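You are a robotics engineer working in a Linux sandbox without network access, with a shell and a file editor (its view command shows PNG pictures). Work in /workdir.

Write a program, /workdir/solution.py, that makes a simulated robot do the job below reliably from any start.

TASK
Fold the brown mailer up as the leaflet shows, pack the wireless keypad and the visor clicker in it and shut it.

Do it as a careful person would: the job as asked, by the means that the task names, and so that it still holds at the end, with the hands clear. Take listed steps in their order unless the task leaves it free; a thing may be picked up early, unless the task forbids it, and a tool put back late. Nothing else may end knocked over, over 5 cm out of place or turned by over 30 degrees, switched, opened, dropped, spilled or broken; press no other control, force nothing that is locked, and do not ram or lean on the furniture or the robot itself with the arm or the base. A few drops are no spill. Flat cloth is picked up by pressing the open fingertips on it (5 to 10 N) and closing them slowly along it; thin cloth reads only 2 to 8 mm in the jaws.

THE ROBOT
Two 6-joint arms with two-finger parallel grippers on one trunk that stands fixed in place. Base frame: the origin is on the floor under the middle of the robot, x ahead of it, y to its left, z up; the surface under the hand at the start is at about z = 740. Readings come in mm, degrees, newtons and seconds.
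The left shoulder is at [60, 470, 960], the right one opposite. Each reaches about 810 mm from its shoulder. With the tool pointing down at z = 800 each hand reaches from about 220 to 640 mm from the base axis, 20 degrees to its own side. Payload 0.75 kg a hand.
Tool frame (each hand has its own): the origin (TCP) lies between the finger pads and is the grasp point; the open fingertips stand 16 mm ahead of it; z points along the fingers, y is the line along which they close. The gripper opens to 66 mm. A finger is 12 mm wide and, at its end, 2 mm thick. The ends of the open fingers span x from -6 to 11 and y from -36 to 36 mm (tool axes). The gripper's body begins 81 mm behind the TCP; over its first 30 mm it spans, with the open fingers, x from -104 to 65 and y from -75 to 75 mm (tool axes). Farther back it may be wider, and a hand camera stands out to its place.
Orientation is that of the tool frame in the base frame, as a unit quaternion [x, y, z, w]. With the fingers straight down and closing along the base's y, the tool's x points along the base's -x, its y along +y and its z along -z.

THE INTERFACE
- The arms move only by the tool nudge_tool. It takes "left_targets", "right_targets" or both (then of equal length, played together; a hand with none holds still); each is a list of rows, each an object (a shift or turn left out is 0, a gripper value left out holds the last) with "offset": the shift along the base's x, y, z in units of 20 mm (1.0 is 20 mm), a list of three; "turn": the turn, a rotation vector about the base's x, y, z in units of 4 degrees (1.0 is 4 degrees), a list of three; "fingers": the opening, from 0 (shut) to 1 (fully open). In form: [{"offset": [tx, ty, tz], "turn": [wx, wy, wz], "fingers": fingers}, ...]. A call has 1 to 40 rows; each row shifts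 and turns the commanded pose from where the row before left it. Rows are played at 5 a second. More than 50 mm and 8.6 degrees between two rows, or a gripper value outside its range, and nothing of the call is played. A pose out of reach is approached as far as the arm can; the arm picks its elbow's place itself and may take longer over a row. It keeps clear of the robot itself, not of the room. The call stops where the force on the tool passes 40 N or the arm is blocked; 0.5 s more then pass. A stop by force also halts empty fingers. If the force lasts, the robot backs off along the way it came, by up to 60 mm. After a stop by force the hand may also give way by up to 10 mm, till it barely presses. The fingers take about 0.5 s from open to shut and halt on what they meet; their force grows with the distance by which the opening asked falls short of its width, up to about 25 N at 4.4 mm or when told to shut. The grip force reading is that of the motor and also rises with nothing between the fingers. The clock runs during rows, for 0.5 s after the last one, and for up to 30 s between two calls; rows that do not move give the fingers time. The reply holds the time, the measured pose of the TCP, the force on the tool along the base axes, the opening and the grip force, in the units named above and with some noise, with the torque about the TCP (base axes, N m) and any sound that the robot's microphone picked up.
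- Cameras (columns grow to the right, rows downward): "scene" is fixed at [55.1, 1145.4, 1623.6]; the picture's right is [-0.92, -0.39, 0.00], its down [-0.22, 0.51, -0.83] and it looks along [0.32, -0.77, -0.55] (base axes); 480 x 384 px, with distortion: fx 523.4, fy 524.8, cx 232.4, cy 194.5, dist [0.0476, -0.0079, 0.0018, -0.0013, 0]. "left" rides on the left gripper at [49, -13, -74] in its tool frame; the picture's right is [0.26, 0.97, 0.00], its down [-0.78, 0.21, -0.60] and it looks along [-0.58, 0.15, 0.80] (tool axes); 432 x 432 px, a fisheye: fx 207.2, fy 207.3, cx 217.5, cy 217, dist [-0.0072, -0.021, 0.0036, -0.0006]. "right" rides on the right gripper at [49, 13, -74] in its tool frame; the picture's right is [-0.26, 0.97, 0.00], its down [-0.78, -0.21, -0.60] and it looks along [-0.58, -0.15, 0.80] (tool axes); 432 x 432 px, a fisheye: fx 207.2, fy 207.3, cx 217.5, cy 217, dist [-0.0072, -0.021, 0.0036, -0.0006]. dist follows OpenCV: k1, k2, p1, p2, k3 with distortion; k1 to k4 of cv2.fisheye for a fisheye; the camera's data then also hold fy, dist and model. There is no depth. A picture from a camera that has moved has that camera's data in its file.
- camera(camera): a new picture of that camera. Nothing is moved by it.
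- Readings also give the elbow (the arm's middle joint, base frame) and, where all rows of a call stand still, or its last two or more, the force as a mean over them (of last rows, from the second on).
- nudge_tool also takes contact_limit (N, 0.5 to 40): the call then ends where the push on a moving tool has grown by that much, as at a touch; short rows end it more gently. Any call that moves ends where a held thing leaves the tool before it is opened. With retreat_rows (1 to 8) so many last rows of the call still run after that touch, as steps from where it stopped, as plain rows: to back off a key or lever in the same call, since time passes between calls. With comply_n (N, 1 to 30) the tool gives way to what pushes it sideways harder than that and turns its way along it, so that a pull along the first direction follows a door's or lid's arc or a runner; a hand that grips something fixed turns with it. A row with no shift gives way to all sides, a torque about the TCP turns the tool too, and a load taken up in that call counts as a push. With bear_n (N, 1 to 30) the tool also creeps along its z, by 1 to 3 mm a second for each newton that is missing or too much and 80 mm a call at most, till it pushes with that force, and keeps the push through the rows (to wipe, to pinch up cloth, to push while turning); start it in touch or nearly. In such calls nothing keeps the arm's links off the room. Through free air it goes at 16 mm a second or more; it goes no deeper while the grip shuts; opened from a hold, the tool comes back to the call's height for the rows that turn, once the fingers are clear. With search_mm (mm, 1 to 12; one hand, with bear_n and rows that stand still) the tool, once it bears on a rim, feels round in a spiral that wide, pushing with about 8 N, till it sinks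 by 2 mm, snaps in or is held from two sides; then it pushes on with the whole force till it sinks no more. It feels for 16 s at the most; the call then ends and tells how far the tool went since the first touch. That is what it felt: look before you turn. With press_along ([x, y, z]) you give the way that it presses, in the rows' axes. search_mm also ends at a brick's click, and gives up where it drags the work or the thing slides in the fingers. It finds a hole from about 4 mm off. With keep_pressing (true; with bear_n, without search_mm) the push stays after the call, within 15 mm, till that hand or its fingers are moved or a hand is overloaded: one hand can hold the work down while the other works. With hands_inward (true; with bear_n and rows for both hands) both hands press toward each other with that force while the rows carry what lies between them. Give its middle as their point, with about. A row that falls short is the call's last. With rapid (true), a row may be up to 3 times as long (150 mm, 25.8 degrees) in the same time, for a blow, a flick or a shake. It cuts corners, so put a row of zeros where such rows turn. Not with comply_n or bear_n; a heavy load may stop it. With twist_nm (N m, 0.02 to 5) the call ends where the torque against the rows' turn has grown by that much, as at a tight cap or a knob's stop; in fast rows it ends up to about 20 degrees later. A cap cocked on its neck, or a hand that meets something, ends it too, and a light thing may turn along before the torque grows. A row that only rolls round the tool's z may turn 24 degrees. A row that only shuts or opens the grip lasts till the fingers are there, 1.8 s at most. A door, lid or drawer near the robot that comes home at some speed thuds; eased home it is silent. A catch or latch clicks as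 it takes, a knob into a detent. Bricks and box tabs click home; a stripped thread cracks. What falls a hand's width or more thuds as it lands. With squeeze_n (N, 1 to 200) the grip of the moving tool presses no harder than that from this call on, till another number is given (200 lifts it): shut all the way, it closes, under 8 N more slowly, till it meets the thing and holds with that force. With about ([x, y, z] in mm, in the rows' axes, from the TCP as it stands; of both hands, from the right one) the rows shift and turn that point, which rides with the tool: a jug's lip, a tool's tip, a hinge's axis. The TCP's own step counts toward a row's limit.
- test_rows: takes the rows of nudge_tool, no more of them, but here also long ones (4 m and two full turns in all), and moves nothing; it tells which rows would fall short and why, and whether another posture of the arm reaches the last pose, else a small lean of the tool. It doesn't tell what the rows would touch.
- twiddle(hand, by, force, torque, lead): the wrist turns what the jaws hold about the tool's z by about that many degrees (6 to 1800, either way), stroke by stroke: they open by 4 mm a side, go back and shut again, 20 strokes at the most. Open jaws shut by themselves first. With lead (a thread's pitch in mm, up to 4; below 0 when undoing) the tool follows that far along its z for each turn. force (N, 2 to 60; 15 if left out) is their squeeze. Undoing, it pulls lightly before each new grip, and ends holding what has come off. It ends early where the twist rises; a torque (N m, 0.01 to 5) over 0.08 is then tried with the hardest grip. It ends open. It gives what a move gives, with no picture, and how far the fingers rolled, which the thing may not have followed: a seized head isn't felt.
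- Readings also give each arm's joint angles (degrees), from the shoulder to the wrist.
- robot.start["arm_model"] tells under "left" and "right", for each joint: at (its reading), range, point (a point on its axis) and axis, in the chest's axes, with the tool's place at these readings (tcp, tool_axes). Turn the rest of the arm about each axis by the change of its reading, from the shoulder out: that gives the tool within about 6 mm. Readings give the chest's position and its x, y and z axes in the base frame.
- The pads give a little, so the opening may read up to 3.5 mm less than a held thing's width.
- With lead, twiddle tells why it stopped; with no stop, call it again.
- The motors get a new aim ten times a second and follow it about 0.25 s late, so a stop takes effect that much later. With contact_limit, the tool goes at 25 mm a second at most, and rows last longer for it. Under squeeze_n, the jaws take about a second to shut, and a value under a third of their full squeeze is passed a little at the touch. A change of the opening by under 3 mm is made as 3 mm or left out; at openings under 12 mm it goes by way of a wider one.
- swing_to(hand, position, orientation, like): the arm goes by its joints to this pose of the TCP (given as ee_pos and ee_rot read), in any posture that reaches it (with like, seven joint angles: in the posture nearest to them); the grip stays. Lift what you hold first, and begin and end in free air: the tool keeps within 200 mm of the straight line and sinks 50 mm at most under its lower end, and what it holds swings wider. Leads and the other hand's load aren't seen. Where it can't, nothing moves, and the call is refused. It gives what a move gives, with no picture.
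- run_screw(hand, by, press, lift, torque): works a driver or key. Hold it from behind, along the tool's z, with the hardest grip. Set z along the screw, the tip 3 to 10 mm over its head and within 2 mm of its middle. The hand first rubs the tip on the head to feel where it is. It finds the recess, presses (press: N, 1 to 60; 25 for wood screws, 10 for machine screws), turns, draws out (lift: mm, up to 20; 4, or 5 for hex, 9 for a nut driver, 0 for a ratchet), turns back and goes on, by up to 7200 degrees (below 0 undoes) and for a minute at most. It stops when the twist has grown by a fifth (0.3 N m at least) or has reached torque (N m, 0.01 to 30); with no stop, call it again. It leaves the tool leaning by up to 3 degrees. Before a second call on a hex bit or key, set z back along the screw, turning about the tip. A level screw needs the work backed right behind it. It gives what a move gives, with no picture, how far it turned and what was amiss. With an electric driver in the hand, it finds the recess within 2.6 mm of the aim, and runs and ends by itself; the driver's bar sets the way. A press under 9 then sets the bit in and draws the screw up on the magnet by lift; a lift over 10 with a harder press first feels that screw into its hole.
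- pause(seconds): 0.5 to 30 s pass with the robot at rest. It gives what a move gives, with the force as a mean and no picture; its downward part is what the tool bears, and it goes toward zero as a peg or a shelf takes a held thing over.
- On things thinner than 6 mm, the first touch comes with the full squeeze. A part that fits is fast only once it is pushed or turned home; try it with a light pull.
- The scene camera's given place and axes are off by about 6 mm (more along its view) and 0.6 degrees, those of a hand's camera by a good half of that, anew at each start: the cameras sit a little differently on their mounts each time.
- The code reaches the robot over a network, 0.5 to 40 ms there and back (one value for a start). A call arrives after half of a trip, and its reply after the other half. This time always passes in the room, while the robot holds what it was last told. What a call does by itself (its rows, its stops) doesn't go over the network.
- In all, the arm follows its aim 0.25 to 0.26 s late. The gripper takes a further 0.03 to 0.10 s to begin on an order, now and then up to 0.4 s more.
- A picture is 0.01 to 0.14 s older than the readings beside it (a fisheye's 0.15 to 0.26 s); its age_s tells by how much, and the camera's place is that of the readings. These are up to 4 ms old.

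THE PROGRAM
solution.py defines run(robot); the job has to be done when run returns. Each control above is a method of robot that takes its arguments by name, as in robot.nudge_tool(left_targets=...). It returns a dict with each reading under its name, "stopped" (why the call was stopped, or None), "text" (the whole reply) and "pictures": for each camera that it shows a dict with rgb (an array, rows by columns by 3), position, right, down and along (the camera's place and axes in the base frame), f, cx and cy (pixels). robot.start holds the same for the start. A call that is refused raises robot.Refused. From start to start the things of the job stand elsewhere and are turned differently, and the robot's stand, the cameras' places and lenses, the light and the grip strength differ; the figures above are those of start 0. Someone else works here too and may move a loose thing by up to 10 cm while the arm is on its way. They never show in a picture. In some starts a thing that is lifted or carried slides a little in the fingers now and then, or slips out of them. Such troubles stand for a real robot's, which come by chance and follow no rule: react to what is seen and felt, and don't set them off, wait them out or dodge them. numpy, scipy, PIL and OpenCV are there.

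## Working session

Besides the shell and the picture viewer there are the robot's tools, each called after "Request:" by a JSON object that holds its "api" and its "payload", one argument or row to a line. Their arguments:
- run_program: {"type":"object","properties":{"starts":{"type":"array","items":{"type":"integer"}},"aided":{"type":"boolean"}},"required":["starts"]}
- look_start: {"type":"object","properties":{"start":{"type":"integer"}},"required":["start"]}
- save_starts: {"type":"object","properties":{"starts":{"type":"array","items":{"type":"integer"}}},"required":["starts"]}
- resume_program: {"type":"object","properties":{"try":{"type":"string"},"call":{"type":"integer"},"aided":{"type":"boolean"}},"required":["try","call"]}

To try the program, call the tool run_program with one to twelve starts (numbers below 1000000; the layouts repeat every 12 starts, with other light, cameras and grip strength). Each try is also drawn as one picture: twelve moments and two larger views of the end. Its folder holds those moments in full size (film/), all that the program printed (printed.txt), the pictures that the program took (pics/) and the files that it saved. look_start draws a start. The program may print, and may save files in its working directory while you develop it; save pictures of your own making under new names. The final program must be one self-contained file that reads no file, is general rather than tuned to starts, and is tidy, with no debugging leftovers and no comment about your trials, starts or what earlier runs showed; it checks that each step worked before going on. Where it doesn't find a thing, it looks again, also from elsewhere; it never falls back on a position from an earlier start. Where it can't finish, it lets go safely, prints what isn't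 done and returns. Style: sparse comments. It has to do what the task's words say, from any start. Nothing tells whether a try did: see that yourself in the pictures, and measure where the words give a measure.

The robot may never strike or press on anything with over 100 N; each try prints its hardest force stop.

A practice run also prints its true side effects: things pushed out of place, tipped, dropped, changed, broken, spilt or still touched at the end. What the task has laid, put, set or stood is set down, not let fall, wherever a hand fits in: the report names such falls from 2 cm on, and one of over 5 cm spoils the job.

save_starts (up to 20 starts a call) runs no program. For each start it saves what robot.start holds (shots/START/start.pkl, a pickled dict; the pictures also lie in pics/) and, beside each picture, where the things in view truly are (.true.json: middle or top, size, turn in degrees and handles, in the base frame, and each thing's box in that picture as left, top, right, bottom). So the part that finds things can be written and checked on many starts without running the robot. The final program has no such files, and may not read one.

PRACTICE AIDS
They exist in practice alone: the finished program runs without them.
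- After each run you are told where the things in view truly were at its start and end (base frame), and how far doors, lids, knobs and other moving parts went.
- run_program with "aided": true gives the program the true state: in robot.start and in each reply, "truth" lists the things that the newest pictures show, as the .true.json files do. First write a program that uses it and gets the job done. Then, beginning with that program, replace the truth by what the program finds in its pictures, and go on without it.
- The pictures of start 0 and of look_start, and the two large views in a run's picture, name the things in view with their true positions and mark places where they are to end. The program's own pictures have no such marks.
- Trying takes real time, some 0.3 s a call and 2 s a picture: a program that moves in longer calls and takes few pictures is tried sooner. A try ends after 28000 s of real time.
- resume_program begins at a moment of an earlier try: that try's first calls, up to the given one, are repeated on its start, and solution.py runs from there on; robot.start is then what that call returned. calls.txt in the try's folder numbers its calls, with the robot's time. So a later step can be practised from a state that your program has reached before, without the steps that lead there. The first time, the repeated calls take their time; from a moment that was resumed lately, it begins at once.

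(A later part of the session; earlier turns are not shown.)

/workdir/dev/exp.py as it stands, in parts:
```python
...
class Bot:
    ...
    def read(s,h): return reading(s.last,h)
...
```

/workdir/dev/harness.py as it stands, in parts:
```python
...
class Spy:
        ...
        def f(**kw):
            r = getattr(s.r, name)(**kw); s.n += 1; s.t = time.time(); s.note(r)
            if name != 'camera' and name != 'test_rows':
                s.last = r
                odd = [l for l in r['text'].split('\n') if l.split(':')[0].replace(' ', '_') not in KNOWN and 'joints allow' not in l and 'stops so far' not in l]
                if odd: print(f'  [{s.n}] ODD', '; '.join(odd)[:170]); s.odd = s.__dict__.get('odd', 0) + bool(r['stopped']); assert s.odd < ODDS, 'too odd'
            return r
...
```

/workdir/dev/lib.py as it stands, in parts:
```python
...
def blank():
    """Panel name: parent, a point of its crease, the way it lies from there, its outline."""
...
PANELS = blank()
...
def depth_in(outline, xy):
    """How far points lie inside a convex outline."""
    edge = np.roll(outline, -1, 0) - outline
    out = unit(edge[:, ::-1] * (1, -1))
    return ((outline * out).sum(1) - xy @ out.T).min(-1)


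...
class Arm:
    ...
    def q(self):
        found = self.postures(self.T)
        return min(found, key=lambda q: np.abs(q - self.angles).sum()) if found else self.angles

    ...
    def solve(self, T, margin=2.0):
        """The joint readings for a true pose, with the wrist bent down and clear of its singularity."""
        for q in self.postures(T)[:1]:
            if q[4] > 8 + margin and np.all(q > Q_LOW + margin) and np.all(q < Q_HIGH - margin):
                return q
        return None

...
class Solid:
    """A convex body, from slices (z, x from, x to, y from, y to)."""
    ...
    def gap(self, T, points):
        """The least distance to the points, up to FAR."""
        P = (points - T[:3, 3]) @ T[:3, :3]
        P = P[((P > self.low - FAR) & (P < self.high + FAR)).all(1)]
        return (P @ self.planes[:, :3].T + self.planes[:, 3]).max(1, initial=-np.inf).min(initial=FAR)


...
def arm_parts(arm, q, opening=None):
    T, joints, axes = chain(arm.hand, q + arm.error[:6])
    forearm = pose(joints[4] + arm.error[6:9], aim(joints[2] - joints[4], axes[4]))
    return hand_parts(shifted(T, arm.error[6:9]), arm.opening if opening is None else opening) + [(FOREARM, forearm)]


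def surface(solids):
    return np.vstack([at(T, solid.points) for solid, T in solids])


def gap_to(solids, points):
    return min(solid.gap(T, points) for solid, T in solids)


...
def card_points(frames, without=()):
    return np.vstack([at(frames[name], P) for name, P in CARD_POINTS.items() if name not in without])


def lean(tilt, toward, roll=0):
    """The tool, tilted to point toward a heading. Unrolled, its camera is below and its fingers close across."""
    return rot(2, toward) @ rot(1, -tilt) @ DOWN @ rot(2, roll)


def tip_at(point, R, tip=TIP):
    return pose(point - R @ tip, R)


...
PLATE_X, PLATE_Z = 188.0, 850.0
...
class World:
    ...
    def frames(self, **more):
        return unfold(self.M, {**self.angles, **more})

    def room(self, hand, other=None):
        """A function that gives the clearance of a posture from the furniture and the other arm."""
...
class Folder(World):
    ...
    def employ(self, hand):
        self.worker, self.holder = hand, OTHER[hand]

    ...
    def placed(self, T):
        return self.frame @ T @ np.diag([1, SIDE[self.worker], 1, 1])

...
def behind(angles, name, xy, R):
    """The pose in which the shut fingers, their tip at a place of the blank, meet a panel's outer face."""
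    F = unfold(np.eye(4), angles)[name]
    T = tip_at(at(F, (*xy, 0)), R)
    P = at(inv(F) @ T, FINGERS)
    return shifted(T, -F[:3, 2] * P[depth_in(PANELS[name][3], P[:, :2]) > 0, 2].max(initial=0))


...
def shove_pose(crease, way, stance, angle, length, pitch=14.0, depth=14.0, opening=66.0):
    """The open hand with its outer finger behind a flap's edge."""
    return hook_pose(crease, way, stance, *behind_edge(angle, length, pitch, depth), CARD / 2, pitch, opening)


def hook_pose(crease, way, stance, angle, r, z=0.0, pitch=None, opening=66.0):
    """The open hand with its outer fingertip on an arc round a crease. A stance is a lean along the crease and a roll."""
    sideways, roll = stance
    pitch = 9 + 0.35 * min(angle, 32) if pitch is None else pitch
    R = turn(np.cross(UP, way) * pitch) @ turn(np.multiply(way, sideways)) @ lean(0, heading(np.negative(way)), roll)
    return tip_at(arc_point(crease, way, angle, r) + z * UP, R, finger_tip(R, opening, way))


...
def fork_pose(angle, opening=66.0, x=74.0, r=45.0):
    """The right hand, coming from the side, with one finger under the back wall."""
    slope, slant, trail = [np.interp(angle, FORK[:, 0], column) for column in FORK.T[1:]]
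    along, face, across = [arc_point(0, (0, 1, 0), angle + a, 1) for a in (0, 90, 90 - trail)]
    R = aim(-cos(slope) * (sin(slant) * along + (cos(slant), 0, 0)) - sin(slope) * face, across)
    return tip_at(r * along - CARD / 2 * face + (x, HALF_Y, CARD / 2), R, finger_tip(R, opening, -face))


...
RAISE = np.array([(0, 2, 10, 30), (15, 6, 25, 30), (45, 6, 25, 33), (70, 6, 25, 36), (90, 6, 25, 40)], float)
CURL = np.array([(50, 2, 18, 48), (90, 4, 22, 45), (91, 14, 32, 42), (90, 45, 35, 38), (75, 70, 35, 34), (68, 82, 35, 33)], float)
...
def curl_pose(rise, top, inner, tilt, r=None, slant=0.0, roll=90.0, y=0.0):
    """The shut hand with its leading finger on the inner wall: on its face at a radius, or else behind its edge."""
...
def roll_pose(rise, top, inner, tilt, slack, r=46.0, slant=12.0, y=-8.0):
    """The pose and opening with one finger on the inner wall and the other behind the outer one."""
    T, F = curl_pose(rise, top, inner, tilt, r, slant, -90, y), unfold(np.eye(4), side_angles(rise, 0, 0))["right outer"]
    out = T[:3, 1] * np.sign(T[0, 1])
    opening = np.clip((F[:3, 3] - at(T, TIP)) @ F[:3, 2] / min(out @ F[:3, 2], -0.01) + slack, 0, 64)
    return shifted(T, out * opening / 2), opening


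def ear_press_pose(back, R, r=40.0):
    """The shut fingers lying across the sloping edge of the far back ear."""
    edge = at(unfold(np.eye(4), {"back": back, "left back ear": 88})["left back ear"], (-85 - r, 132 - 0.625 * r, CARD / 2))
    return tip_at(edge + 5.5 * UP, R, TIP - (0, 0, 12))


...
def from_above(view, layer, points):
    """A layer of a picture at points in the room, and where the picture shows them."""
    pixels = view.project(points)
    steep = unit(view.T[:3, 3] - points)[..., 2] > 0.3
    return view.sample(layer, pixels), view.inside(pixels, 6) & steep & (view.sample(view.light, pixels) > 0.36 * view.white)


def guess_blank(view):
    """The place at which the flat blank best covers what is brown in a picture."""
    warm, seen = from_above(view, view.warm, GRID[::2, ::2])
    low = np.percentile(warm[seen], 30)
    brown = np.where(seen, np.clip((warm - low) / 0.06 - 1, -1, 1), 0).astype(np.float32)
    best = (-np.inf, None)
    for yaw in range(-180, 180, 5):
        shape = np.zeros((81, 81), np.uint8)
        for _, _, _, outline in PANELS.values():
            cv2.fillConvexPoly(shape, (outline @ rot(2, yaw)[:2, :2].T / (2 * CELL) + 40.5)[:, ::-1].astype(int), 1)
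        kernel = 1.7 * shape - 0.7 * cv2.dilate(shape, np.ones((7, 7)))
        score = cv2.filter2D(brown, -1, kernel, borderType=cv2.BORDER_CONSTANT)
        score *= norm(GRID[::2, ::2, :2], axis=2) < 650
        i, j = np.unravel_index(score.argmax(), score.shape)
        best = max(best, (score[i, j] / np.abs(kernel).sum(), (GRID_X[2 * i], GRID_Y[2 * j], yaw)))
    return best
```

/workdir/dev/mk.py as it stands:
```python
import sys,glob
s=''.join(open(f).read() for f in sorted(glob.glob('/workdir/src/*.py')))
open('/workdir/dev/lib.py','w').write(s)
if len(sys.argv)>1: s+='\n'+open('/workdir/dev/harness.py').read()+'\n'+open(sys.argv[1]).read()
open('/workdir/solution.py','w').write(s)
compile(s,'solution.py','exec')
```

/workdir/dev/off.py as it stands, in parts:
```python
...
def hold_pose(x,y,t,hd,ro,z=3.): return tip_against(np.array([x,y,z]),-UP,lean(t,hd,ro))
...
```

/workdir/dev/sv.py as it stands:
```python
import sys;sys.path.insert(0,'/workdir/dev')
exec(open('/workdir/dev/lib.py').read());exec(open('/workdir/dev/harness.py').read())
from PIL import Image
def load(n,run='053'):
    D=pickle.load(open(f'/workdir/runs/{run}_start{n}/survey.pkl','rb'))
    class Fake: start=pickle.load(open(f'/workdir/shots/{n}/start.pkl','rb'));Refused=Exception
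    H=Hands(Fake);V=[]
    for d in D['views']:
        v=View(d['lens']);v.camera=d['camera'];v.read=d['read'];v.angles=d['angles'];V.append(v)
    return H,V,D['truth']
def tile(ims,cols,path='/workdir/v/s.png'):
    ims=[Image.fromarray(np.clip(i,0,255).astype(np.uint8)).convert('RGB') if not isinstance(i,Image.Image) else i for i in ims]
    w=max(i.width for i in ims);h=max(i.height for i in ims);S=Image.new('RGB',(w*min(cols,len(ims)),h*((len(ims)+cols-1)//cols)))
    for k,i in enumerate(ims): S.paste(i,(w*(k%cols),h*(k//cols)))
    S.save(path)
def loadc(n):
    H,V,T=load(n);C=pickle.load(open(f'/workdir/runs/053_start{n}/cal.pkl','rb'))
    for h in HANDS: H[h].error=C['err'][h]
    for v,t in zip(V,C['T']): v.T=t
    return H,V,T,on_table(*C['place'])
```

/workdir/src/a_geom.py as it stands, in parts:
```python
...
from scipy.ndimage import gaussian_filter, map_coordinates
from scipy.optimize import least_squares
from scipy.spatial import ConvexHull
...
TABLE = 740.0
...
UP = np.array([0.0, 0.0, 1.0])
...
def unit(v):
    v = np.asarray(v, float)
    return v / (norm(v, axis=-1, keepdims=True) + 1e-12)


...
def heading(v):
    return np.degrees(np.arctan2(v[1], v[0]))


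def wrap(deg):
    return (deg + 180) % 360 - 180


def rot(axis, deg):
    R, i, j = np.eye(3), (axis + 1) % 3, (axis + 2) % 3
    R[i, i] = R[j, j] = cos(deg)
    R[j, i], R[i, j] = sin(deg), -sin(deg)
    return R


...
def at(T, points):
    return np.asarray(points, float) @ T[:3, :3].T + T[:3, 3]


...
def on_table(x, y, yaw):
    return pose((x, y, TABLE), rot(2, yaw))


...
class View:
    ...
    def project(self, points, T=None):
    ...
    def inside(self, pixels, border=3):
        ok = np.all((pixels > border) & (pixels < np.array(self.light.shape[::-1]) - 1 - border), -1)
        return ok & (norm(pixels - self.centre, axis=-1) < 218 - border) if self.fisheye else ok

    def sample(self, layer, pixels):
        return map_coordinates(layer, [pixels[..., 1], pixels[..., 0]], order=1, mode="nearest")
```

```bash
cd /workdir
cat > src/i_find.py <<'EOF'


# ------------------------------------------------ finding things on the table

CELL = 4.0
GRID_X, GRID_Y = np.arange(40, 1100, CELL), np.arange(-720, 900, CELL)
GRID = np.stack(np.meshgrid(GRID_X, GRID_Y, [TABLE], indexing="ij"), -1)[:, :, 0]
LEAFLET = Solid((0, -210, 210, -97, 97), (265, -210, 210, -3, 3), step=20.0)

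# Size, and the print on the top face as patches of (x, y, width, length, grey).
ITEMS = {"clicker": ((40, 72, 17), [(0, 0, 39, 71, 0.25), (0, 21.5, 27, 12.5, 0.9), (0, 5, 27, 12.5, 0.9), (0, -23, 26, 4, 0.55)]),
         "keypad": ((46, 114, 18), [(0, 0, 46, 114, 1.0), (0, -39, 35, 12, 0.42)]
                    + [(x, y, 10, 11, 0.48) for x in (-12.5, 0, 12.5) for y in (26.5, 11.5, -3.5, -18.5)])}


def from_above(view, layer, points, dark=0.36):
    """A layer of a picture at points in the room, and where the picture shows them."""
    pixels = view.project(points)
    steep = unit(view.T[:3, 3] - points)[..., 2] > 0.3
    return view.sample(layer, pixels), view.inside(pixels, 6) & steep & (view.sample(view.light, pixels) > dark * view.white)


def patch(x, y, radius, cell, z=0.0):
    steps = np.arange(-radius, radius + 0.1, cell)
    return np.stack(np.meshgrid(x + steps, y + steps, [TABLE + z], indexing="ij"), -1)[:, :, 0]


def correlate(image, kernel):
    return cv2.filter2D(image.astype(np.float32), -1, kernel.astype(np.float32), borderType=cv2.BORDER_CONSTANT)


def middle_value(layers, seen):
    """The median over the pictures that show each point, and how many do."""
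    count = np.sum(seen, 0)
    ranked = np.sort(np.where(seen, layers, 1e6), 0)
    low, high = [np.take_along_axis(ranked, np.maximum(k, 0)[None], 0)[0] for k in ((count - 1) // 2, count // 2)]
    return (low + high) / 2 * (count > 0), count


def guess_blank(view):
    """The place at which the flat blank best covers what is brown in a picture."""
    warm, seen = from_above(view, view.warm, GRID[::2, ::2])
    brown = np.where(seen, np.clip((warm - np.percentile(warm[seen], 30)) / 0.06 - 1, -1, 1), 0)
    best = (-np.inf, None)
    for yaw in range(-180, 180, 5):
        shape = np.zeros((81, 81), np.uint8)
        for _, _, _, outline in PANELS.values():
            cv2.fillConvexPoly(shape, (outline @ rot(2, yaw)[:2, :2].T / (2 * CELL) + 40.5)[:, ::-1].astype(int), 1)
        kernel = 1.7 * shape - 0.7 * cv2.dilate(shape, np.ones((7, 7)))
        score = correlate(brown, kernel) * (norm(GRID[::2, ::2, :2], axis=2) < 650)
        i, j = np.unravel_index(score.argmax(), score.shape)
        best = max(best, (score[i, j] / np.abs(kernel).sum(), (GRID_X[2 * i], GRID_Y[2 * j], yaw)))
    return best


def off_blank(M, points):
    """How far points lie outside the flat blank."""
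    xy = at(inv(M), points)[..., :2]
    return -np.max([depth_in(outline, xy) for _, _, _, outline in PANELS.values()], 0)


def find_table(views, M):
    """The outline of the table top, and the place of the leaflet that takes a bite out of it."""
    away, tints, seens = off_blank(M, GRID), [], []
    for view in views:
        tint, seen = from_above(view, np.log(view.smooth + 5) @ np.float32([1, -1.5, 0.5]), GRID)
        ring = seen & (away > 12) & (away < 60)
        if ring.sum() > 200:
            tints.append(tint - np.median(tint[ring]))
            seens.append(seen)
    tint, count = middle_value(tints, seens)
    free = cv2.morphologyEx(((np.abs(tint) < 0.026) & (count > 0)).astype(np.uint8), cv2.MORPH_OPEN, np.ones((5, 5)))
    labels = cv2.connectedComponents(free)[1]
    free = np.isin(labels, labels[(away < 30) & (labels > 0)])
    corners = GRID[free][:, :2]
    outline = corners[ConvexHull(corners).vertices]
    free |= away < 10
    bite = ~free & (depth_in(outline, GRID[..., :2]) > 12)
    best, window = (-np.inf, None), patch(0, 0, 260, CELL)
    for yaw in np.arange(-180, 0, 1.5):
        out = (np.abs(window @ rot(2, yaw))[..., :2] - LEAFLET.high[:2]).max(-1)
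        score = correlate(bite, out < 0) + correlate(free, np.where(out < 0, -1.0, out < 20))
        i, j = np.unravel_index(score.argmax(), score.shape)
        best = max(best, (score[i, j], (GRID_X[i], GRID_Y[j], yaw)))
    return outline, on_table(*best[1])


def printed(name, xy, blur):
    """The grey of an item's top face, and of the table round it."""
    grey = np.full(xy.shape[:-1], 0.6)
    for x, y, w, h, tone in ITEMS[name][1]:
        share = np.clip(0.5 - (np.abs(xy - (x, y)) - (w / 2, h / 2)) / (2 * blur), 0, 1).prod(-1)
        grey += share * (tone - grey)
    return grey


def likeness(name, view, place, cell=1.5):
    """How well a picture shows an item's top face at a place (x, y, yaw, height)."""
    w, h, _ = ITEMS[name][0]
    P = np.stack(np.meshgrid(np.arange(-w / 2, w / 2 + 0.1, cell), np.arange(-h / 2, h / 2 + 0.1, cell), [place[3]]), -1)[:, :, 0]
    light, seen = from_above(view, view.light, at(on_table(*place[:3]), P), 0)
    return np.corrcoef(light.ravel(), printed(name, P[..., :2], 1.8).ravel())[0, 1] if seen.all() and light.std() > 1 else 0.0


def seek_item(name, views, points):
    """The best match for an item in a grid of points at the height of its top."""
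    cell, (w, h, _) = points[1, 0, 0] - points[0, 0, 0], ITEMS[name][0]
    layers, seens = zip(*[from_above(view, view.light / view.white, points, 0.12) for view in views])
    light, count = middle_value(layers, seens)
    best, window = (-1.0, None), patch(0, 0, 72, cell)
    for yaw in range(-180, 180, 8):
        xy = (window @ rot(2, yaw))[..., :2]
        mask = (np.abs(xy) < (w / 2 + 6, h / 2 + 6)).all(-1)
        kernel = printed(name, xy, cell)
        kernel = unit(((kernel - kernel[mask].mean()) * mask).ravel()).reshape(mask.shape)
        spread = correlate(light ** 2, mask) - correlate(light, mask) ** 2 / mask.sum()
        score = correlate(light, kernel) / np.sqrt(np.abs(spread) + 1e-3 * mask.sum()) * (count > 0)
        i, j = np.unravel_index(score.argmax(), score.shape)
        best = max(best, (score[i, j], (*points[i, j, :2], yaw)))
    return best[1]


def find_item(name, views, around=None, radius=150):
    """An item's place (x, y, yaw) on the table, or None."""
    z = ITEMS[name][0][2]
    first = seek_item(name, views, GRID + z * UP if around is None else patch(*around[:2], radius, 2.5, z))
    views = sorted(views, key=lambda view: -likeness(name, view, (*first, z), 3))[:4]
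    fit = minimize(lambda x: -np.mean([likeness(name, view, (*x, z)) for view in views]), first, method="Nelder-Mead",
                   options={"initial_simplex": first + 3 * np.tri(4, 3, -1), "xatol": 0.2, "fatol": 0.002})
    print('item', name, fit.x, round(-fit.fun, 2))  # DEV
    return fit.x if -fit.fun > 0.6 else None
EOF
sed -i 's/from scipy.optimize import least_squares/from scipy.optimize import least_squares, minimize/' src/a_geom.py
cat > dev/t9.py <<'EOF'
exec(open('/workdir/dev/sv.py').read())
from PIL import ImageDraw
ims=[]
for n in map(int,sys.argv[1:]):
    H,V,T,M=loadc(n);m=T['brown mailer'];G=M@inv(on_table(*m['centre'][:2],m['yaw']));V=[v for v in V if v.camera!='scene'];t=time.time()
    for S in (V[:8],V):
        o,L=find_table(S,M);print(n,len(S),'leaflet',L[:2,3],round(heading(L[:,0])),'table',cv2.minAreaRect(o.astype(np.float32))[1],round(time.time()-t,1))
    for name,full in (('keypad','wireless keypad'),('clicker','visor clicker')):
        k=T[full];K=G@on_table(*k['centre'][:2],k['yaw']);p=find_item(name,V)
        if p is not None: print('      miss',p[:2]-K[:2,3],round(wrap(p[2]-heading(K[:,0])),1),round(time.time()-t,1))
    pickle.dump(dict(outline=o,leaflet=L,M=M,items={nm:G@on_table(*T[f]['centre'][:2],T[f]['yaw']) for nm,f in (('keypad','wireless keypad'),('clicker','visor clicker'))}),open(f'/workdir/runs/053_start{n}/room.pkl','wb'))
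EOF
python3 dev/mk.py; export OMP_NUM_THREADS=1 OPENBLAS_NUM_THREADS=1; (timeout 500 python3 dev/t9.py 0 1 2 3 4 5 > v/a.txt 2>&1 &) ; timeout 500 python3 dev/t9.py 6 7 8 9 10 11 > v/b.txt 2>&1; sleep 5; cat v/a.txt v/b.txt
```

```text
0 8 leaflet [660. 364.] -90 table (552.0, 1016.0) 1.5
0 25 leaflet [660. 368.] -90 table (1009.011474609375, 551.3601684570312) 3.4
item keypad [ 548.6 -340.3   73.7] 0.79
      miss [0.5 0.1] 0.0 4.9
item clicker [ 427.9  339.8 -135.5] 0.89
      miss [-1.4  0.5] 1.9 6.3
1 8 leaflet [940.   0.] -135 table (1025.5263671875, 561.8692016601562) 1.5
1 26 leaflet [944.   0.] -135 table (1014.698974609375, 554.32470703125) 3.3
item keypad [ 248.3 -276.7 -181.6] 0.84
      miss [-1.   0.7] 0.6 4.9
item clicker [701.2 195.3 -21.9] 0.83
      miss [-0.  -2.5] -1.6 6.3
2 8 leaflet [928.  12.] -135 table (1006.9200439453125, 571.3421630859375) 1.4
2 26 leaflet [932.  12.] -135 table (1012.169189453125, 559.2037963867188) 3.3
item keypad [ 360.6 -283.7 -156.9] 0.87
      miss [ 1.5 -0.6] -0.1 4.9
item clicker [704.4 197.1 -55.2] 0.76
      miss [-1.6 -0.6] 0.6 6.2
3 8 leaflet [796. -76.] -136 table (1024.0830078125, 552.4495239257812) 1.4
3 24 leaflet [792. -80.] -136 table (1017.194580078125, 552.2064208984375) 3.1
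item keypad [ 283.8 -343.1   78.2] 0.8
      miss [-0.1  0.1] -0.9 4.7
item clicker [ 670.5  116.8 -142.8] 0.87
      miss [0.3 3.1] 1.1 6.0
4 8 leaflet [660. 468.] -90 table (1016.0, 552.0) 1.5
4 23 leaflet [660. 472.] -90 table (1012.6272583007812, 551.4763793945312) 3.2
item keypad [ 419.3 -179.9   26.4] 0.85
      miss [2.1 0.9] -0.2 4.7
item clicker [475.3 340.4 -16.1] 0.89
      miss [-1.7 -1.4] 0.3 6.1
5 8 leaflet [652. 464.] -90 table (1012.0, 552.0) 1.4
5 25 leaflet [656. 464.] -90 table (548.0, 1012.0) 3.1
item keypad [ 468.5 -179.7 -104.5] 0.86
      miss [-0.1 -0.7] -0.6 4.6
item clicker [463.6 404.7  20.7] 0.69
      miss [ 11.5 -23.3] 172.5 6.0
6 8 leaflet [656. 472.] -88 table (552.5067749023438, 1014.920654296875) 1.5
6 26 leaflet [660. 476.] -90 table (553.827880859375, 1009.162109375) 3.3
item keypad [ 480.  -177.8   14.2] 0.82
      miss [1.4 2.3] 0.7 4.8
item clicker [440.6 374.3  82. ] 0.89
      miss [1.3 0.8] -0.5 6.3
7 8 leaflet [660. 356.] -90 table (555.9998779296875, 1011.9998779296875) 1.4
7 25 leaflet [660. 356.] -88 table (1017.8200073242188, 553.2825927734375) 3.2
item keypad [ 525.5 -282.6 -144.7] 0.86
      miss [3.  0.7] 0.0 4.8
item clicker [428.7 253.7 107.1] 0.88
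      miss [0.3 0.8] -0.1 6.1
8 8 leaflet [648. 568.] -90 table (552.7936401367188, 1018.607421875) 1.4
8 25 leaflet [648. 568.] -88 table (553.2500610351562, 1023.3619995117188) 3.2
item keypad [ 421.8 -110.7 -138.5] 0.83
      miss [-0.7  0. ] 0.0 4.7
item clicker [470.8 489.6 -10.5] 0.88
      miss [-0.2 -1.2] -1.0 6.1
9 8 leaflet [652. 364.] -90 table (554.521484375, 1016.7529907226562) 1.4
9 26 leaflet [652. 364.] -90 table (552.0, 1024.0) 3.3
item keypad [ 497.2 -307.5 -142.1] 0.81
      miss [2.7 0.6] 1.1 5.1
item clicker [300.6 352.2 119.4] 0.89
      miss [-1.2  1.3] 0.7 6.5
10 8 leaflet [932.  -4.] -135 table (1018.2337646484375, 562.8569946289062) 1.5
10 26 leaflet [932.  -4.] -135 table (1008.2184448242188, 557.0012817382812) 3.4
item keypad [ 352.1 -296.8  -78.7] 0.86
      miss [-0.6  0.3] 0.4 5.1
item clicker [675.7 208.6 -93.9] 0.87
      miss [-0.2 -3.5] -0.7 6.4
11 8 leaflet [560. 412.] -90 table (1014.8692016601562, 498.215087890625) 1.4
11 25 leaflet [560. 416.] -90 table (520.0, 1016.0) 3.2
item keypad [ 449.9 -162.5   43.1] 0.82
      miss [-2.1 -0.8] 0.0 4.7
item clicker [349.8 333.4  40.7] 0.93
      miss [ 1.5 -1.7] -0.4 6.0
```

```bash
cd /workdir && python3 - <<'EOF'
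s=open('src/i_find.py').read()
a=s.index('def seek_item')
s=s[:a]+'''def seek_item(name, views, points):
    """The best matches for an item, either way round, in a grid of points at the height of its top."""
    cell, (w, h, _) = points[1, 0, 0] - points[0, 0, 0], ITEMS[name][0]
    layers, seens = zip(*[from_above(view, view.light / view.white, points, 0.12) for view in views])
    light, count = middle_value(layers, seens)
    found, window = [], patch(0, 0, 72, cell)
    for yaw in range(-180, 180, 8):
        xy = (window @ rot(2, yaw))[..., :2]
        mask = (np.abs(xy) < (w / 2 + 6, h / 2 + 6)).all(-1)
        kernel = printed(name, xy, cell)
        kernel = unit(((kernel - kernel[mask].mean()) * mask).ravel()).reshape(mask.shape)
        spread = correlate(light ** 2, mask) - correlate(light, mask) ** 2 / mask.sum()
        score = correlate(light, kernel) / np.sqrt(np.abs(spread) + 1e-3 * mask.sum()) * (count > 0)
        i, j = np.unravel_index(score.argmax(), score.shape)
        found.append((score[i, j], (*points[i, j, :2], yaw)))
    best = max(found)[1]
    return best, max(f for f in found if abs(wrap(f[1][2] - best[2])) > 90)[1]


def find_item(name, views, around=None, radius=150):
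    """An item's place (x, y, yaw) on the table, or None."""
    z, fits = ITEMS[name][0][2], []
    for first in seek_item(name, views, GRID + z * UP if around is None else patch(*around[:2], radius, 2.5, z)):
        best = sorted(views, key=lambda view: -likeness(name, view, (*first, z), 3))[:4]
        fits.append(minimize(lambda x: -np.mean([likeness(name, view, (*x, z)) for view in best]), first, method="Nelder-Mead",
                             options={"initial_simplex": first + 3 * np.tri(4, 3, -1), "xatol": 0.2, "fatol": 0.002}))
    fit = min(fits, key=lambda fit: fit.fun)
    print('item', name, fit.x, [round(-f.fun, 2) for f in fits])  # DEV
    return fit.x if -fit.fun > 0.62 else None
'''
open('src/i_find.py','w').write(s)
EOF
cat > dev/t8.py <<'EOF'
exec(open('/workdir/dev/sv.py').read())
for n in (5,2,9):
    H,V,T,M=loadc(n);m=T['brown mailer'];G=M@inv(on_table(*m['centre'][:2],m['yaw']))
    for name,full in (('keypad','wireless keypad'),('clicker','visor clicker')):
        k=T[full];K=G@on_table(*k['centre'][:2],k['yaw']);print(n,name,K[:2,3],round(heading(K[:,0])))
        find_item(name,[v for v in V if v.camera!='scene'])
        for i in range(9):
            print(i,end=' ');find_item(name,[V[i]],K[:2,3]+(40,-50))
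EOF
python3 dev/mk.py; timeout 300 python3 dev/t8.py
```

```text
5 keypad [ 468.6 -179. ] -104
item keypad [ 468.5 -179.7 -104.5] [np.float64(0.86), np.float64(0.44)]
0 item keypad [ 467.1 -180.2 -105.4] [np.float64(0.79), np.float64(0.41)]
1 item keypad [ 467.6 -180.6 -104.7] [np.float64(0.85), np.float64(0.44)]
2 item keypad [ 469.  -181.1 -104.9] [np.float64(0.82), np.float64(0.46)]
3 item keypad [ 468.4 -179.9 -104.6] [np.float64(0.88), np.float64(0.44)]
4 item keypad [ 555.2 -201.9   78.4] [np.float64(0.45), np.float64(0.33)]
5 item keypad [ 468.  -179.9 -104.5] [np.float64(0.87), np.float64(0.44)]
6 item keypad [ 603.6 -101.5  -92. ] [np.float64(0.0), np.float64(0.0)]
7 item keypad [ 469.1 -178.9 -104.5] [np.float64(0.85), np.float64(0.44)]
8 item keypad [ 468.6 -186.1 -103.8] [np.float64(0.68), np.float64(0.47)]
5 clicker [452.1 427.9] -152
item clicker [ 453.   427.7 -150.5] [np.float64(0.69), np.float64(0.89)]
0 item clicker [ 452.6  427.9 -148.9] [np.float64(0.88), np.float64(0.81)]
1 item clicker [ 451.9  427.2 -146.8] [np.float64(0.79), np.float64(0.65)]
2 item clicker [608.7 408.3  22.7] [np.float64(0.64), np.float64(0.65)]
3 item clicker [ 453.   427.4 -148.6] [np.float64(0.69), np.float64(0.79)]
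4 item clicker [ 452.9  427.7 -150.6] [np.float64(0.95), np.float64(0.71)]
5 item clicker [639.7 327.2  51.1] [np.float64(0.11), np.float64(0.0)]
6 item clicker [ 453.9  427.5 -152.2] [np.float64(0.97), np.float64(0.22)]
7 item clicker [342.1 227.9 172. ] [np.float64(0.0), np.float64(0.0)]
8 item clicker [573.4 478.9  67. ] [np.float64(0.49), np.float64(0.6)]
2 keypad [ 359.2 -283.1] -157
item keypad [ 360.6 -283.7 -156.9] [np.float64(0.87), np.float64(0.4)]
0 item keypad [ 361.9 -284.7 -157.1] [np.float64(0.83), np.float64(0.62)]
1 item keypad [ 360.5 -283.1 -156.9] [np.float64(0.89), np.float64(0.56)]
2 item keypad [ 518.9 -436.2 -242.1] [np.float64(0.45), np.float64(0.25)]
3 item keypad [ 554.5 -238.4 -139.5] [np.float64(0.44), np.float64(0.06)]
4 item keypad [ 539.3 -209.  -170.7] [np.float64(0.33), np.float64(0.0)]
5 item keypad [ 360.7 -283.6 -157. ] [np.float64(0.9), np.float64(0.52)]
6 item keypad [ 249.2 -483.1  172. ] [np.float64(0.0), np.float64(0.0)]
7 item keypad [ 394.6 -366.3   21. ] [np.float64(0.0), np.float64(0.4)]
8 item keypad [ 360.7 -283.  -156.9] [np.float64(0.89), np.float64(0.59)]
2 clicker [706.  197.7] -56
item clicker [704.4 197.1 -55.2] [np.float64(0.76), np.float64(0.25)]
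0 item clicker [702.6 196.1 -58.2] [np.float64(0.72), np.float64(0.62)]
1 item clicker [855.6  43.6 135.1] [np.float64(0.51), np.float64(0.48)]
2 item clicker [704.7 196.9 -56. ] [np.float64(0.82), np.float64(0.62)]
3 item clicker [704.8 197.3 -54.3] [np.float64(0.76), np.float64(0.49)]
4 item clicker [702.8 197.3 -56.8] [np.float64(0.77), np.float64(0.46)]
5 item clicker [979.3  43.1  12.3] [np.float64(0.53), np.float64(0.53)]
6 item clicker [923.5 339.9 114.5] [np.float64(0.59), np.float64(0.59)]
7 item clicker [720.6 193.9  30. ] [np.float64(0.46), np.float64(0.54)]
8 item clicker [703.6 196.8 -57.2] [np.float64(0.91), np.float64(0.52)]
9 keypad [ 494.5 -308.1] -143
item keypad [ 497.2 -307.5 -142.1] [np.float64(0.81), np.float64(0.19)]
0 item keypad [ 497.2 -309.5 -142.4] [np.float64(0.57), np.float64(0.38)]
1 item keypad [ 509.  -296.4 -134.7] [np.float64(0.49), np.float64(0.42)]
2 item keypad [ 497.  -310.5 -142.7] [np.float64(0.49), np.float64(0.41)]
3 item keypad [ 497.5 -307.6 -142.3] [np.float64(0.8), np.float64(0.38)]
4 item keypad [ 677.4 -248.2 -168.2] [np.float64(0.16), np.float64(0.0)]
5 item keypad [ 496.5 -308.  -143. ] [np.float64(0.84), np.float64(0.4)]
6 item keypad [ 384.5 -508.1  172. ] [np.float64(0.0), np.float64(0.0)]
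7 item keypad [ 497.1 -308.2 -143. ] [np.float64(0.83), np.float64(0.42)]
8 item keypad [ 501.5 -262.3  -50.2] [np.float64(0.35), np.float64(0.34)]
9 clicker [301.8 350.9] 119
item clicker [300.6 352.2 119.4] [np.float64(0.89), np.float64(0.59)]
0 item clicker [300.6 351.2 120.1] [np.float64(0.91), np.float64(0.72)]
1 item clicker [491.8 438.4  84. ] [np.float64(0.0), np.float64(0.0)]
2 item clicker [499.6 247.8  99.2] [np.float64(0.2), np.float64(0.0)]
3 item clicker [482.  182.7 121.2] [np.float64(0.55), np.float64(0.38)]
4 item clicker [300.4 352.3 121.1] [np.float64(0.94), np.float64(0.68)]
5 item clicker [491.8 163.4  92. ] [np.float64(0.0), np.float64(0.0)]
6 item clicker [487.7 471.8  80.2] [np.float64(0.0), np.float64(0.47)]
7 item clicker [191.8 150.9 172. ] [np.float64(0.0), np.float64(0.0)]
8 item clicker [279.3 337.2 -58.1] [np.float64(0.82), np.float64(0.81)]
```

```bash
cd /workdir && sed -i 's/return fit.x if -fit.fun > 0.62 else None/return fit.x if -fit.fun > 0.7 else None/; s/\[round(-f.fun, 2) for f in fits\]/[float(round(-f.fun, 2)) for f in fits]/' src/i_find.py && python3 dev/mk.py && cat > dev/t8.py <<'EOF'
exec(open('/workdir/dev/off.py').read())
ear=lambda name,a,wall,L:behind({name.split()[1]:wall,name:a},name,(123,(1 if 'back' in name else -1)*76.5),lean(*L))
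K={'back hold':('h',hold_pose(55,-30,43,89,38),0),'back hook':('w',hook_pose((104,56.5,0),(0,1,0),(0,-90),0,58),66),'back hook2':('w',hook_pose((104,56.5,0),(0,1,0),(0,-90),44,65),66),
 'fork0':('w',fork_pose(0,66,146,44),66),'fork70':('w',fork_pose(70,66),66),'fork130':('w',fork_pose(130,30),30),
 'front hold':('h',hold_pose(-50,-8,43,-9,228),0),'front hook':('w',hook_pose((-22,-56.5,0),(0,-1,0),(0,-90),0,64),66),'front hook2':('w',hook_pose((-22,-56.5,0),(0,-1,0),(0,-90),30,87),66),
 'front hold2':('h',hold_pose(-15,33,30,37,140),0),'shove':('w',shove_pose((60,-56.5,0),(0,-1,0),(-11,-90),20,61,8),66),'shove160':('w',shove_pose((60,-56.5,0),(0,-1,0),(-11,-90),160,61,16,14,30),30)}
S={'ear hold':('h',hold_pose(-18,-15,24,0,177),0),'be0':('w',ear('right back ear',0,75,(52,175,40)),0),'be142':('w',ear('right back ear',142,70,(46,158,40)),0),
 'fe-45':('w',ear('right front ear',-45,92,(28,198,66)),0),'fe30':('w',ear('right front ear',30,92,(50,177,66)),0),'fe142':('w',ear('right front ear',142,92,(50,177,66)),0),
 'side hook':('w',hook_pose((153,0,0),(1,0,0),(0,90),0,65),66),'raise':('w',curl_pose(*RAISE[0]),0),'curl':('w',curl_pose(*CURL[1],15),0),'roll0':('w',roll_pose(50,42,18,14,40,48)[0],60),'roll':('w',roll_pose(90,90,56,-5,4,48)[0],30),
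 'upright':('h',ear_press_pose(70,lean(58,15,0)),0),'top':('w',tip_at(np.array([76.,0,66]),lean(45,180,90)),0),'hold2':('h',hold_pose(-23,-9,11,53,143),0),'walltop':('h',tip_at(np.array([-76.,0,72]),lean(45,0,-90)),0)}
def margins():
    out={}
    for who,tab in (('right',K),('right',S),('left',S)):
        W.employ(who)
        for n,(role,T,w) in tab.items():
            h=W.worker if role=='w' else W.holder;q=H[h].solve(W.placed(T),1)
            if q is None: out[who[0]+' '+n]=(-99,'none');continue
            P=surface(arm_parts(H[h],q,w))
            out[who[0]+' '+n]=min((np.maximum(P[:,0]-PLATE_X,P[:,2]-PLATE_Z).min(),'plate'),(q[4],'q5'),(1.5*(163-q[2]),'fold'),(3*(q[2]-17),'far'),(175-abs(q[5]),'q6'),(175-abs(q[3]),'q4'),(126-q[4],'q5hi'))
    return out
for yaw in (-105,-90,-75):
  for x in (365,390,420,450):
    for y in (-70,-25,30):
        W.M=on_table(x,y,yaw);m=sorted(margins().items(),key=lambda t:t[1])
        print(x,y,yaw,'; '.join(f'{k} {v[1]} {v[0]:.0f}' for k,v in m[:4] if v[0]<22))
EOF
timeout 300 python3 dev/t8.py
```

```text
365 -70 -105 r fork130 none -99; r fe-45 plate -10; r shove plate -9; r back hold plate -1
365 -25 -105 r fork130 none -99; r fe-45 plate -10; r shove plate -9; r back hold plate -1
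365 30 -105 r fork130 none -99; r be142 none -99; r fe-45 plate -10; r shove plate -9
390 -70 -105 r fork130 none -99; r front hook2 plate 7; r fe-45 plate 8; r front hold2 q6 10
390 -25 -105 r fork130 none -99; r front hold2 none -99; r front hook2 plate 7; r fe-45 plate 8
390 30 -105 r fork130 none -99; r front hold2 q6 4; r front hook2 plate 7; r be142 q4 7
420 -70 -105 r fork130 none -99; r front hold2 q6 8; l upright q6 16; r be142 q5 19
420 -25 -105 r fork130 none -99; r front hold2 none -99; l roll0 q6 14; r be142 q5 15
420 30 -105 r fork130 none -99; r front hook none -99; r front hook2 none -99; r be142 none -99
450 -70 -105 r back hold none -99; r hold2 none -99; l be0 none -99; r fork130 q6 3
450 -25 -105 r front hold2 none -99; l be0 none -99; r fork130 q6 4; l roll0 q6 12
450 30 -105 r back hook none -99; r back hook2 none -99; r front hook none -99; r front hook2 none -99
365 -70 -90 r back hold none -99; r front hook2 plate -4; r front hook plate -2; r fork130 q6 3
365 -25 -90 r front hook2 plate -4; r front hook plate -2; r fork130 q6 5; r back hold plate 6
365 30 -90 r front hook2 plate -4; r front hook plate -2; r back hold plate 6; r shove plate 8
390 -70 -90 r back hold none -99; r front hook2 plate 2; r fork130 q6 7; l be142 q5 15
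390 -25 -90 r front hook2 plate 2; r fork130 q6 10; r back hold plate 17; l be142 q5 18
390 30 -90 r back hook2 none -99; r front hook2 plate 2; r fork130 q6 14; r front hold2 q5 14
420 -70 -90 r back hold none -99; r fork130 q6 12; l be142 q5 17
420 -25 -90 r back hook2 none -99; r fork130 q6 15; l be142 q5 19
420 30 -90 r back hook none -99; r back hook2 none -99; r front hold2 q5 18; r be142 q5 19
450 -70 -90 r back hold none -99; r back hook2 none -99; r hold2 none -99; r fork130 q6 18
450 -25 -90 r back hold none -99; r back hook none -99; r back hook2 none -99; r fork130 q6 21
450 30 -90 r back hook none -99; r back hook2 none -99; r front hold2 q6 15; r be142 q5 21
365 -70 -75 r back hold none -99; l be142 none -99; l fe-45 plate -10; r front hook2 plate -9
365 -25 -75 r back hold none -99; r back hook2 none -99; l be142 none -99; l fe-45 plate -10
365 30 -75 r back hook none -99; r back hook2 none -99; l fe-45 plate -10; r front hook2 plate -9
390 -70 -75 r back hold none -99; r back hook2 none -99; r roll0 none -99; l be142 none -99
390 -25 -75 r back hold none -99; r back hook none -99; r back hook2 none -99; r front hook2 plate 2
390 30 -75 r back hook none -99; r back hook2 none -99; r front hook2 plate 2; l fe-45 plate 8
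420 -70 -75 r back hold none -99; r back hook none -99; r back hook2 none -99; r roll0 none -99
420 -25 -75 r back hold none -99; r back hook none -99; r back hook2 none -99; l be142 none -99
420 30 -75 r back hook none -99; r back hook2 none -99; r fork0 none -99; r roll0 q6 14
450 -70 -75 r back hold none -99; r back hook none -99; r back hook2 none -99; r fork0 none -99
450 -25 -75 r back hold none -99; r back hook none -99; r back hook2 none -99; r fork0 none -99
450 30 -75 r back hold none -99; r back hook none -99; r back hook2 none -99; r fork0 none -99
```

```bash
cd /workdir && python3 - <<'EOF'
s=open('dev/t8.py').read()
s=s[:s.index('def margins')]
open('dev/keys.py','w').write(s)
EOF
cat > dev/t8.py <<'EOF'
exec(open('/workdir/dev/keys.py').read())
up={'back':90,'front':90}
S['wing0']=('w',behind(up,'right wing',(119,166),lean(55,175,40)),0);S['wing160']=('w',behind({**up,'right wing':160},'right wing',(119,166),lean(55,150,40)),0)
def margins(L):
    out={};ob=[(LEAFLET,L)];pts=surface(ob)
    for who,tab in (('right',K),('right',S),('left',S)):
        W.employ(who)
        for n,(role,T,w) in tab.items():
            h=W.worker if role=='w' else W.holder;q=H[h].solve(W.placed(T),1)
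            if q is None: out[who[0]+' '+n]=(-99,'none');continue
            A=arm_parts(H[h],q,w);P=surface(A)
            out[who[0]+' '+n]=min((np.maximum(P[:,0]-PLATE_X,P[:,2]-PLATE_Z).min(),'plate'),(min(gap_to(ob,P),gap_to(A,pts)),'leaflet'),(q[4],'q5'),(1.5*(163-q[2]),'fold'),(3*(q[2]-17),'far'),(175-abs(q[5]),'q6'))
    return out
for n in (0,1,3,11):
    D=pickle.load(open(f'/workdir/runs/053_start{n}/room.pkl','rb'))
    for p in ((388,-25,-92),(380,-45,-92),(372,-5,-90),(376,-10,-88),(380,5,-92)):
        W.M=on_table(*p);m=sorted(margins(D['leaflet']).items(),key=lambda t:t[1])
        print(n,p,'card %.0f'%LEAFLET.gap(D['leaflet'],card_points(W.frames())),'support',depth_in(D['outline'],at(W.M,[(-88,-56,0),(-84,0,0),(-153,0,0),(-215,0,0),(-22,-117,0),(215,0,0),(104,114,0)])[:,:2]).round(),'; '.join(f'{k} {v[1]} {v[0]:.0f}' for k,v in m[:4] if v[0]<22))
EOF
timeout 300 python3 dev/t8.py
```

```text
0 (388, -25, -92) card 30 support [129. 185. 187. 188.  66. 176. 258.] r front hook2 plate 2; r fork130 q6 7; r back hold plate 14; l wing160 q5 16
0 (380, -45, -92) card 30 support [121. 177. 179. 181.  58. 164. 266.] r front hook2 plate 2; r fork130 q6 5; r front hook plate 11; r back hold plate 12
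0 (372, -5, -90) card 30 support [110. 166. 165. 165.  49. 168. 270.] r front hook2 plate 2; r front hook plate 3; r fork130 q6 8; r back hold plate 9
0 (376, -10, -88) card 30 support [111. 167. 164. 161.  52. 179. 262.] r front hook2 plate 2; r front hook plate 5; r fork130 q6 10; r back hold plate 14
0 (380, 5, -92) card 30 support [121. 177. 179. 180.  58. 168. 266.] r front hook2 plate 2; r fork130 q6 8; r front hook plate 11; r back hold plate 14
1 (388, -25, -92) card 30 support [-16.  27. -20. -62. -15. 216. 239.] r front hook2 plate 2; r fork130 q6 7; r back hold plate 14; l wing160 q5 16
1 (380, -45, -92) card 30 support [ -8.  36. -11. -54.  -7. 207. 248.] r front hook2 plate 2; r fork130 q6 5; r front hook plate 11; r back hold plate 12
1 (372, -5, -90) card 30 support [-42.  -0. -49. -93. -39. 207. 214.] r front hook2 plate 2; r front hook plate 3; r fork130 q6 8; r back hold plate 9
1 (376, -10, -88) card 30 support [-37.   4. -46. -92. -30. 219. 220.] r front hook2 plate 2; r front hook plate 5; r fork130 q6 10; r back hold plate 14
1 (380, 5, -92) card 30 support [-43.   1. -47. -89. -42. 205. 212.] r front hook2 plate 2; r fork130 q6 8; r front hook plate 11; r back hold plate 14
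3 (388, -25, -92) card -2 support [ 32.  75.  28. -15.  31. 219. 247.] r front hook2 plate 2; r fork130 q6 7; r back hold plate 14; l wing160 q5 16
3 (380, -45, -92) card -2 support [ 41.  84.  37.  -6.  35. 212. 247.] r front hook2 plate 2; r fork130 q6 5; r front hook plate 11; r back hold plate 12
3 (372, -5, -90) card 8 support [  6.  48.  -1. -45.   8. 209. 262.] r front hook2 plate 2; r front hook plate 3; r fork130 q6 8; r back hold plate 9
3 (376, -10, -88) card 7 support [ 11.  52.   1. -44.  16. 221. 260.] r front hook2 plate 2; r front hook plate 5; r fork130 q6 10; r back hold plate 14
3 (380, 5, -92) card 5 support [  5.  49.   1. -42.   6. 209. 261.] r front hook2 plate 2; r fork130 q6 8; r front hook plate 11; r back hold plate 14
11 (388, -25, -92) card 18 support [192. 248. 248. 241. 130. 143. 158.] l be0 leaflet -24; l raise leaflet -20; l wing0 leaflet -6; r front hook2 plate 2
11 (380, -45, -92) card 30 support [184. 240. 241. 242. 122. 123. 166.] l raise leaflet -13; l be0 leaflet -4; r front hook2 plate 2; r fork130 q6 5
11 (372, -5, -90) card 30 support [172. 228. 227. 225. 113. 163. 170.] l be0 leaflet -24; r front hook2 plate 2; r front hook plate 3; l raise leaflet 5
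11 (376, -10, -88) card 30 support [173. 229. 225. 222. 116. 158. 162.] l be0 leaflet -20; r front hook2 plate 2; r front hook plate 5; r fork130 q6 10
11 (380, 5, -92) card 23 support [183. 239. 240. 235. 121. 173. 166.] l be0 leaflet -37; l raise leaflet -13; l wing0 leaflet -7; l side hook leaflet -2
```

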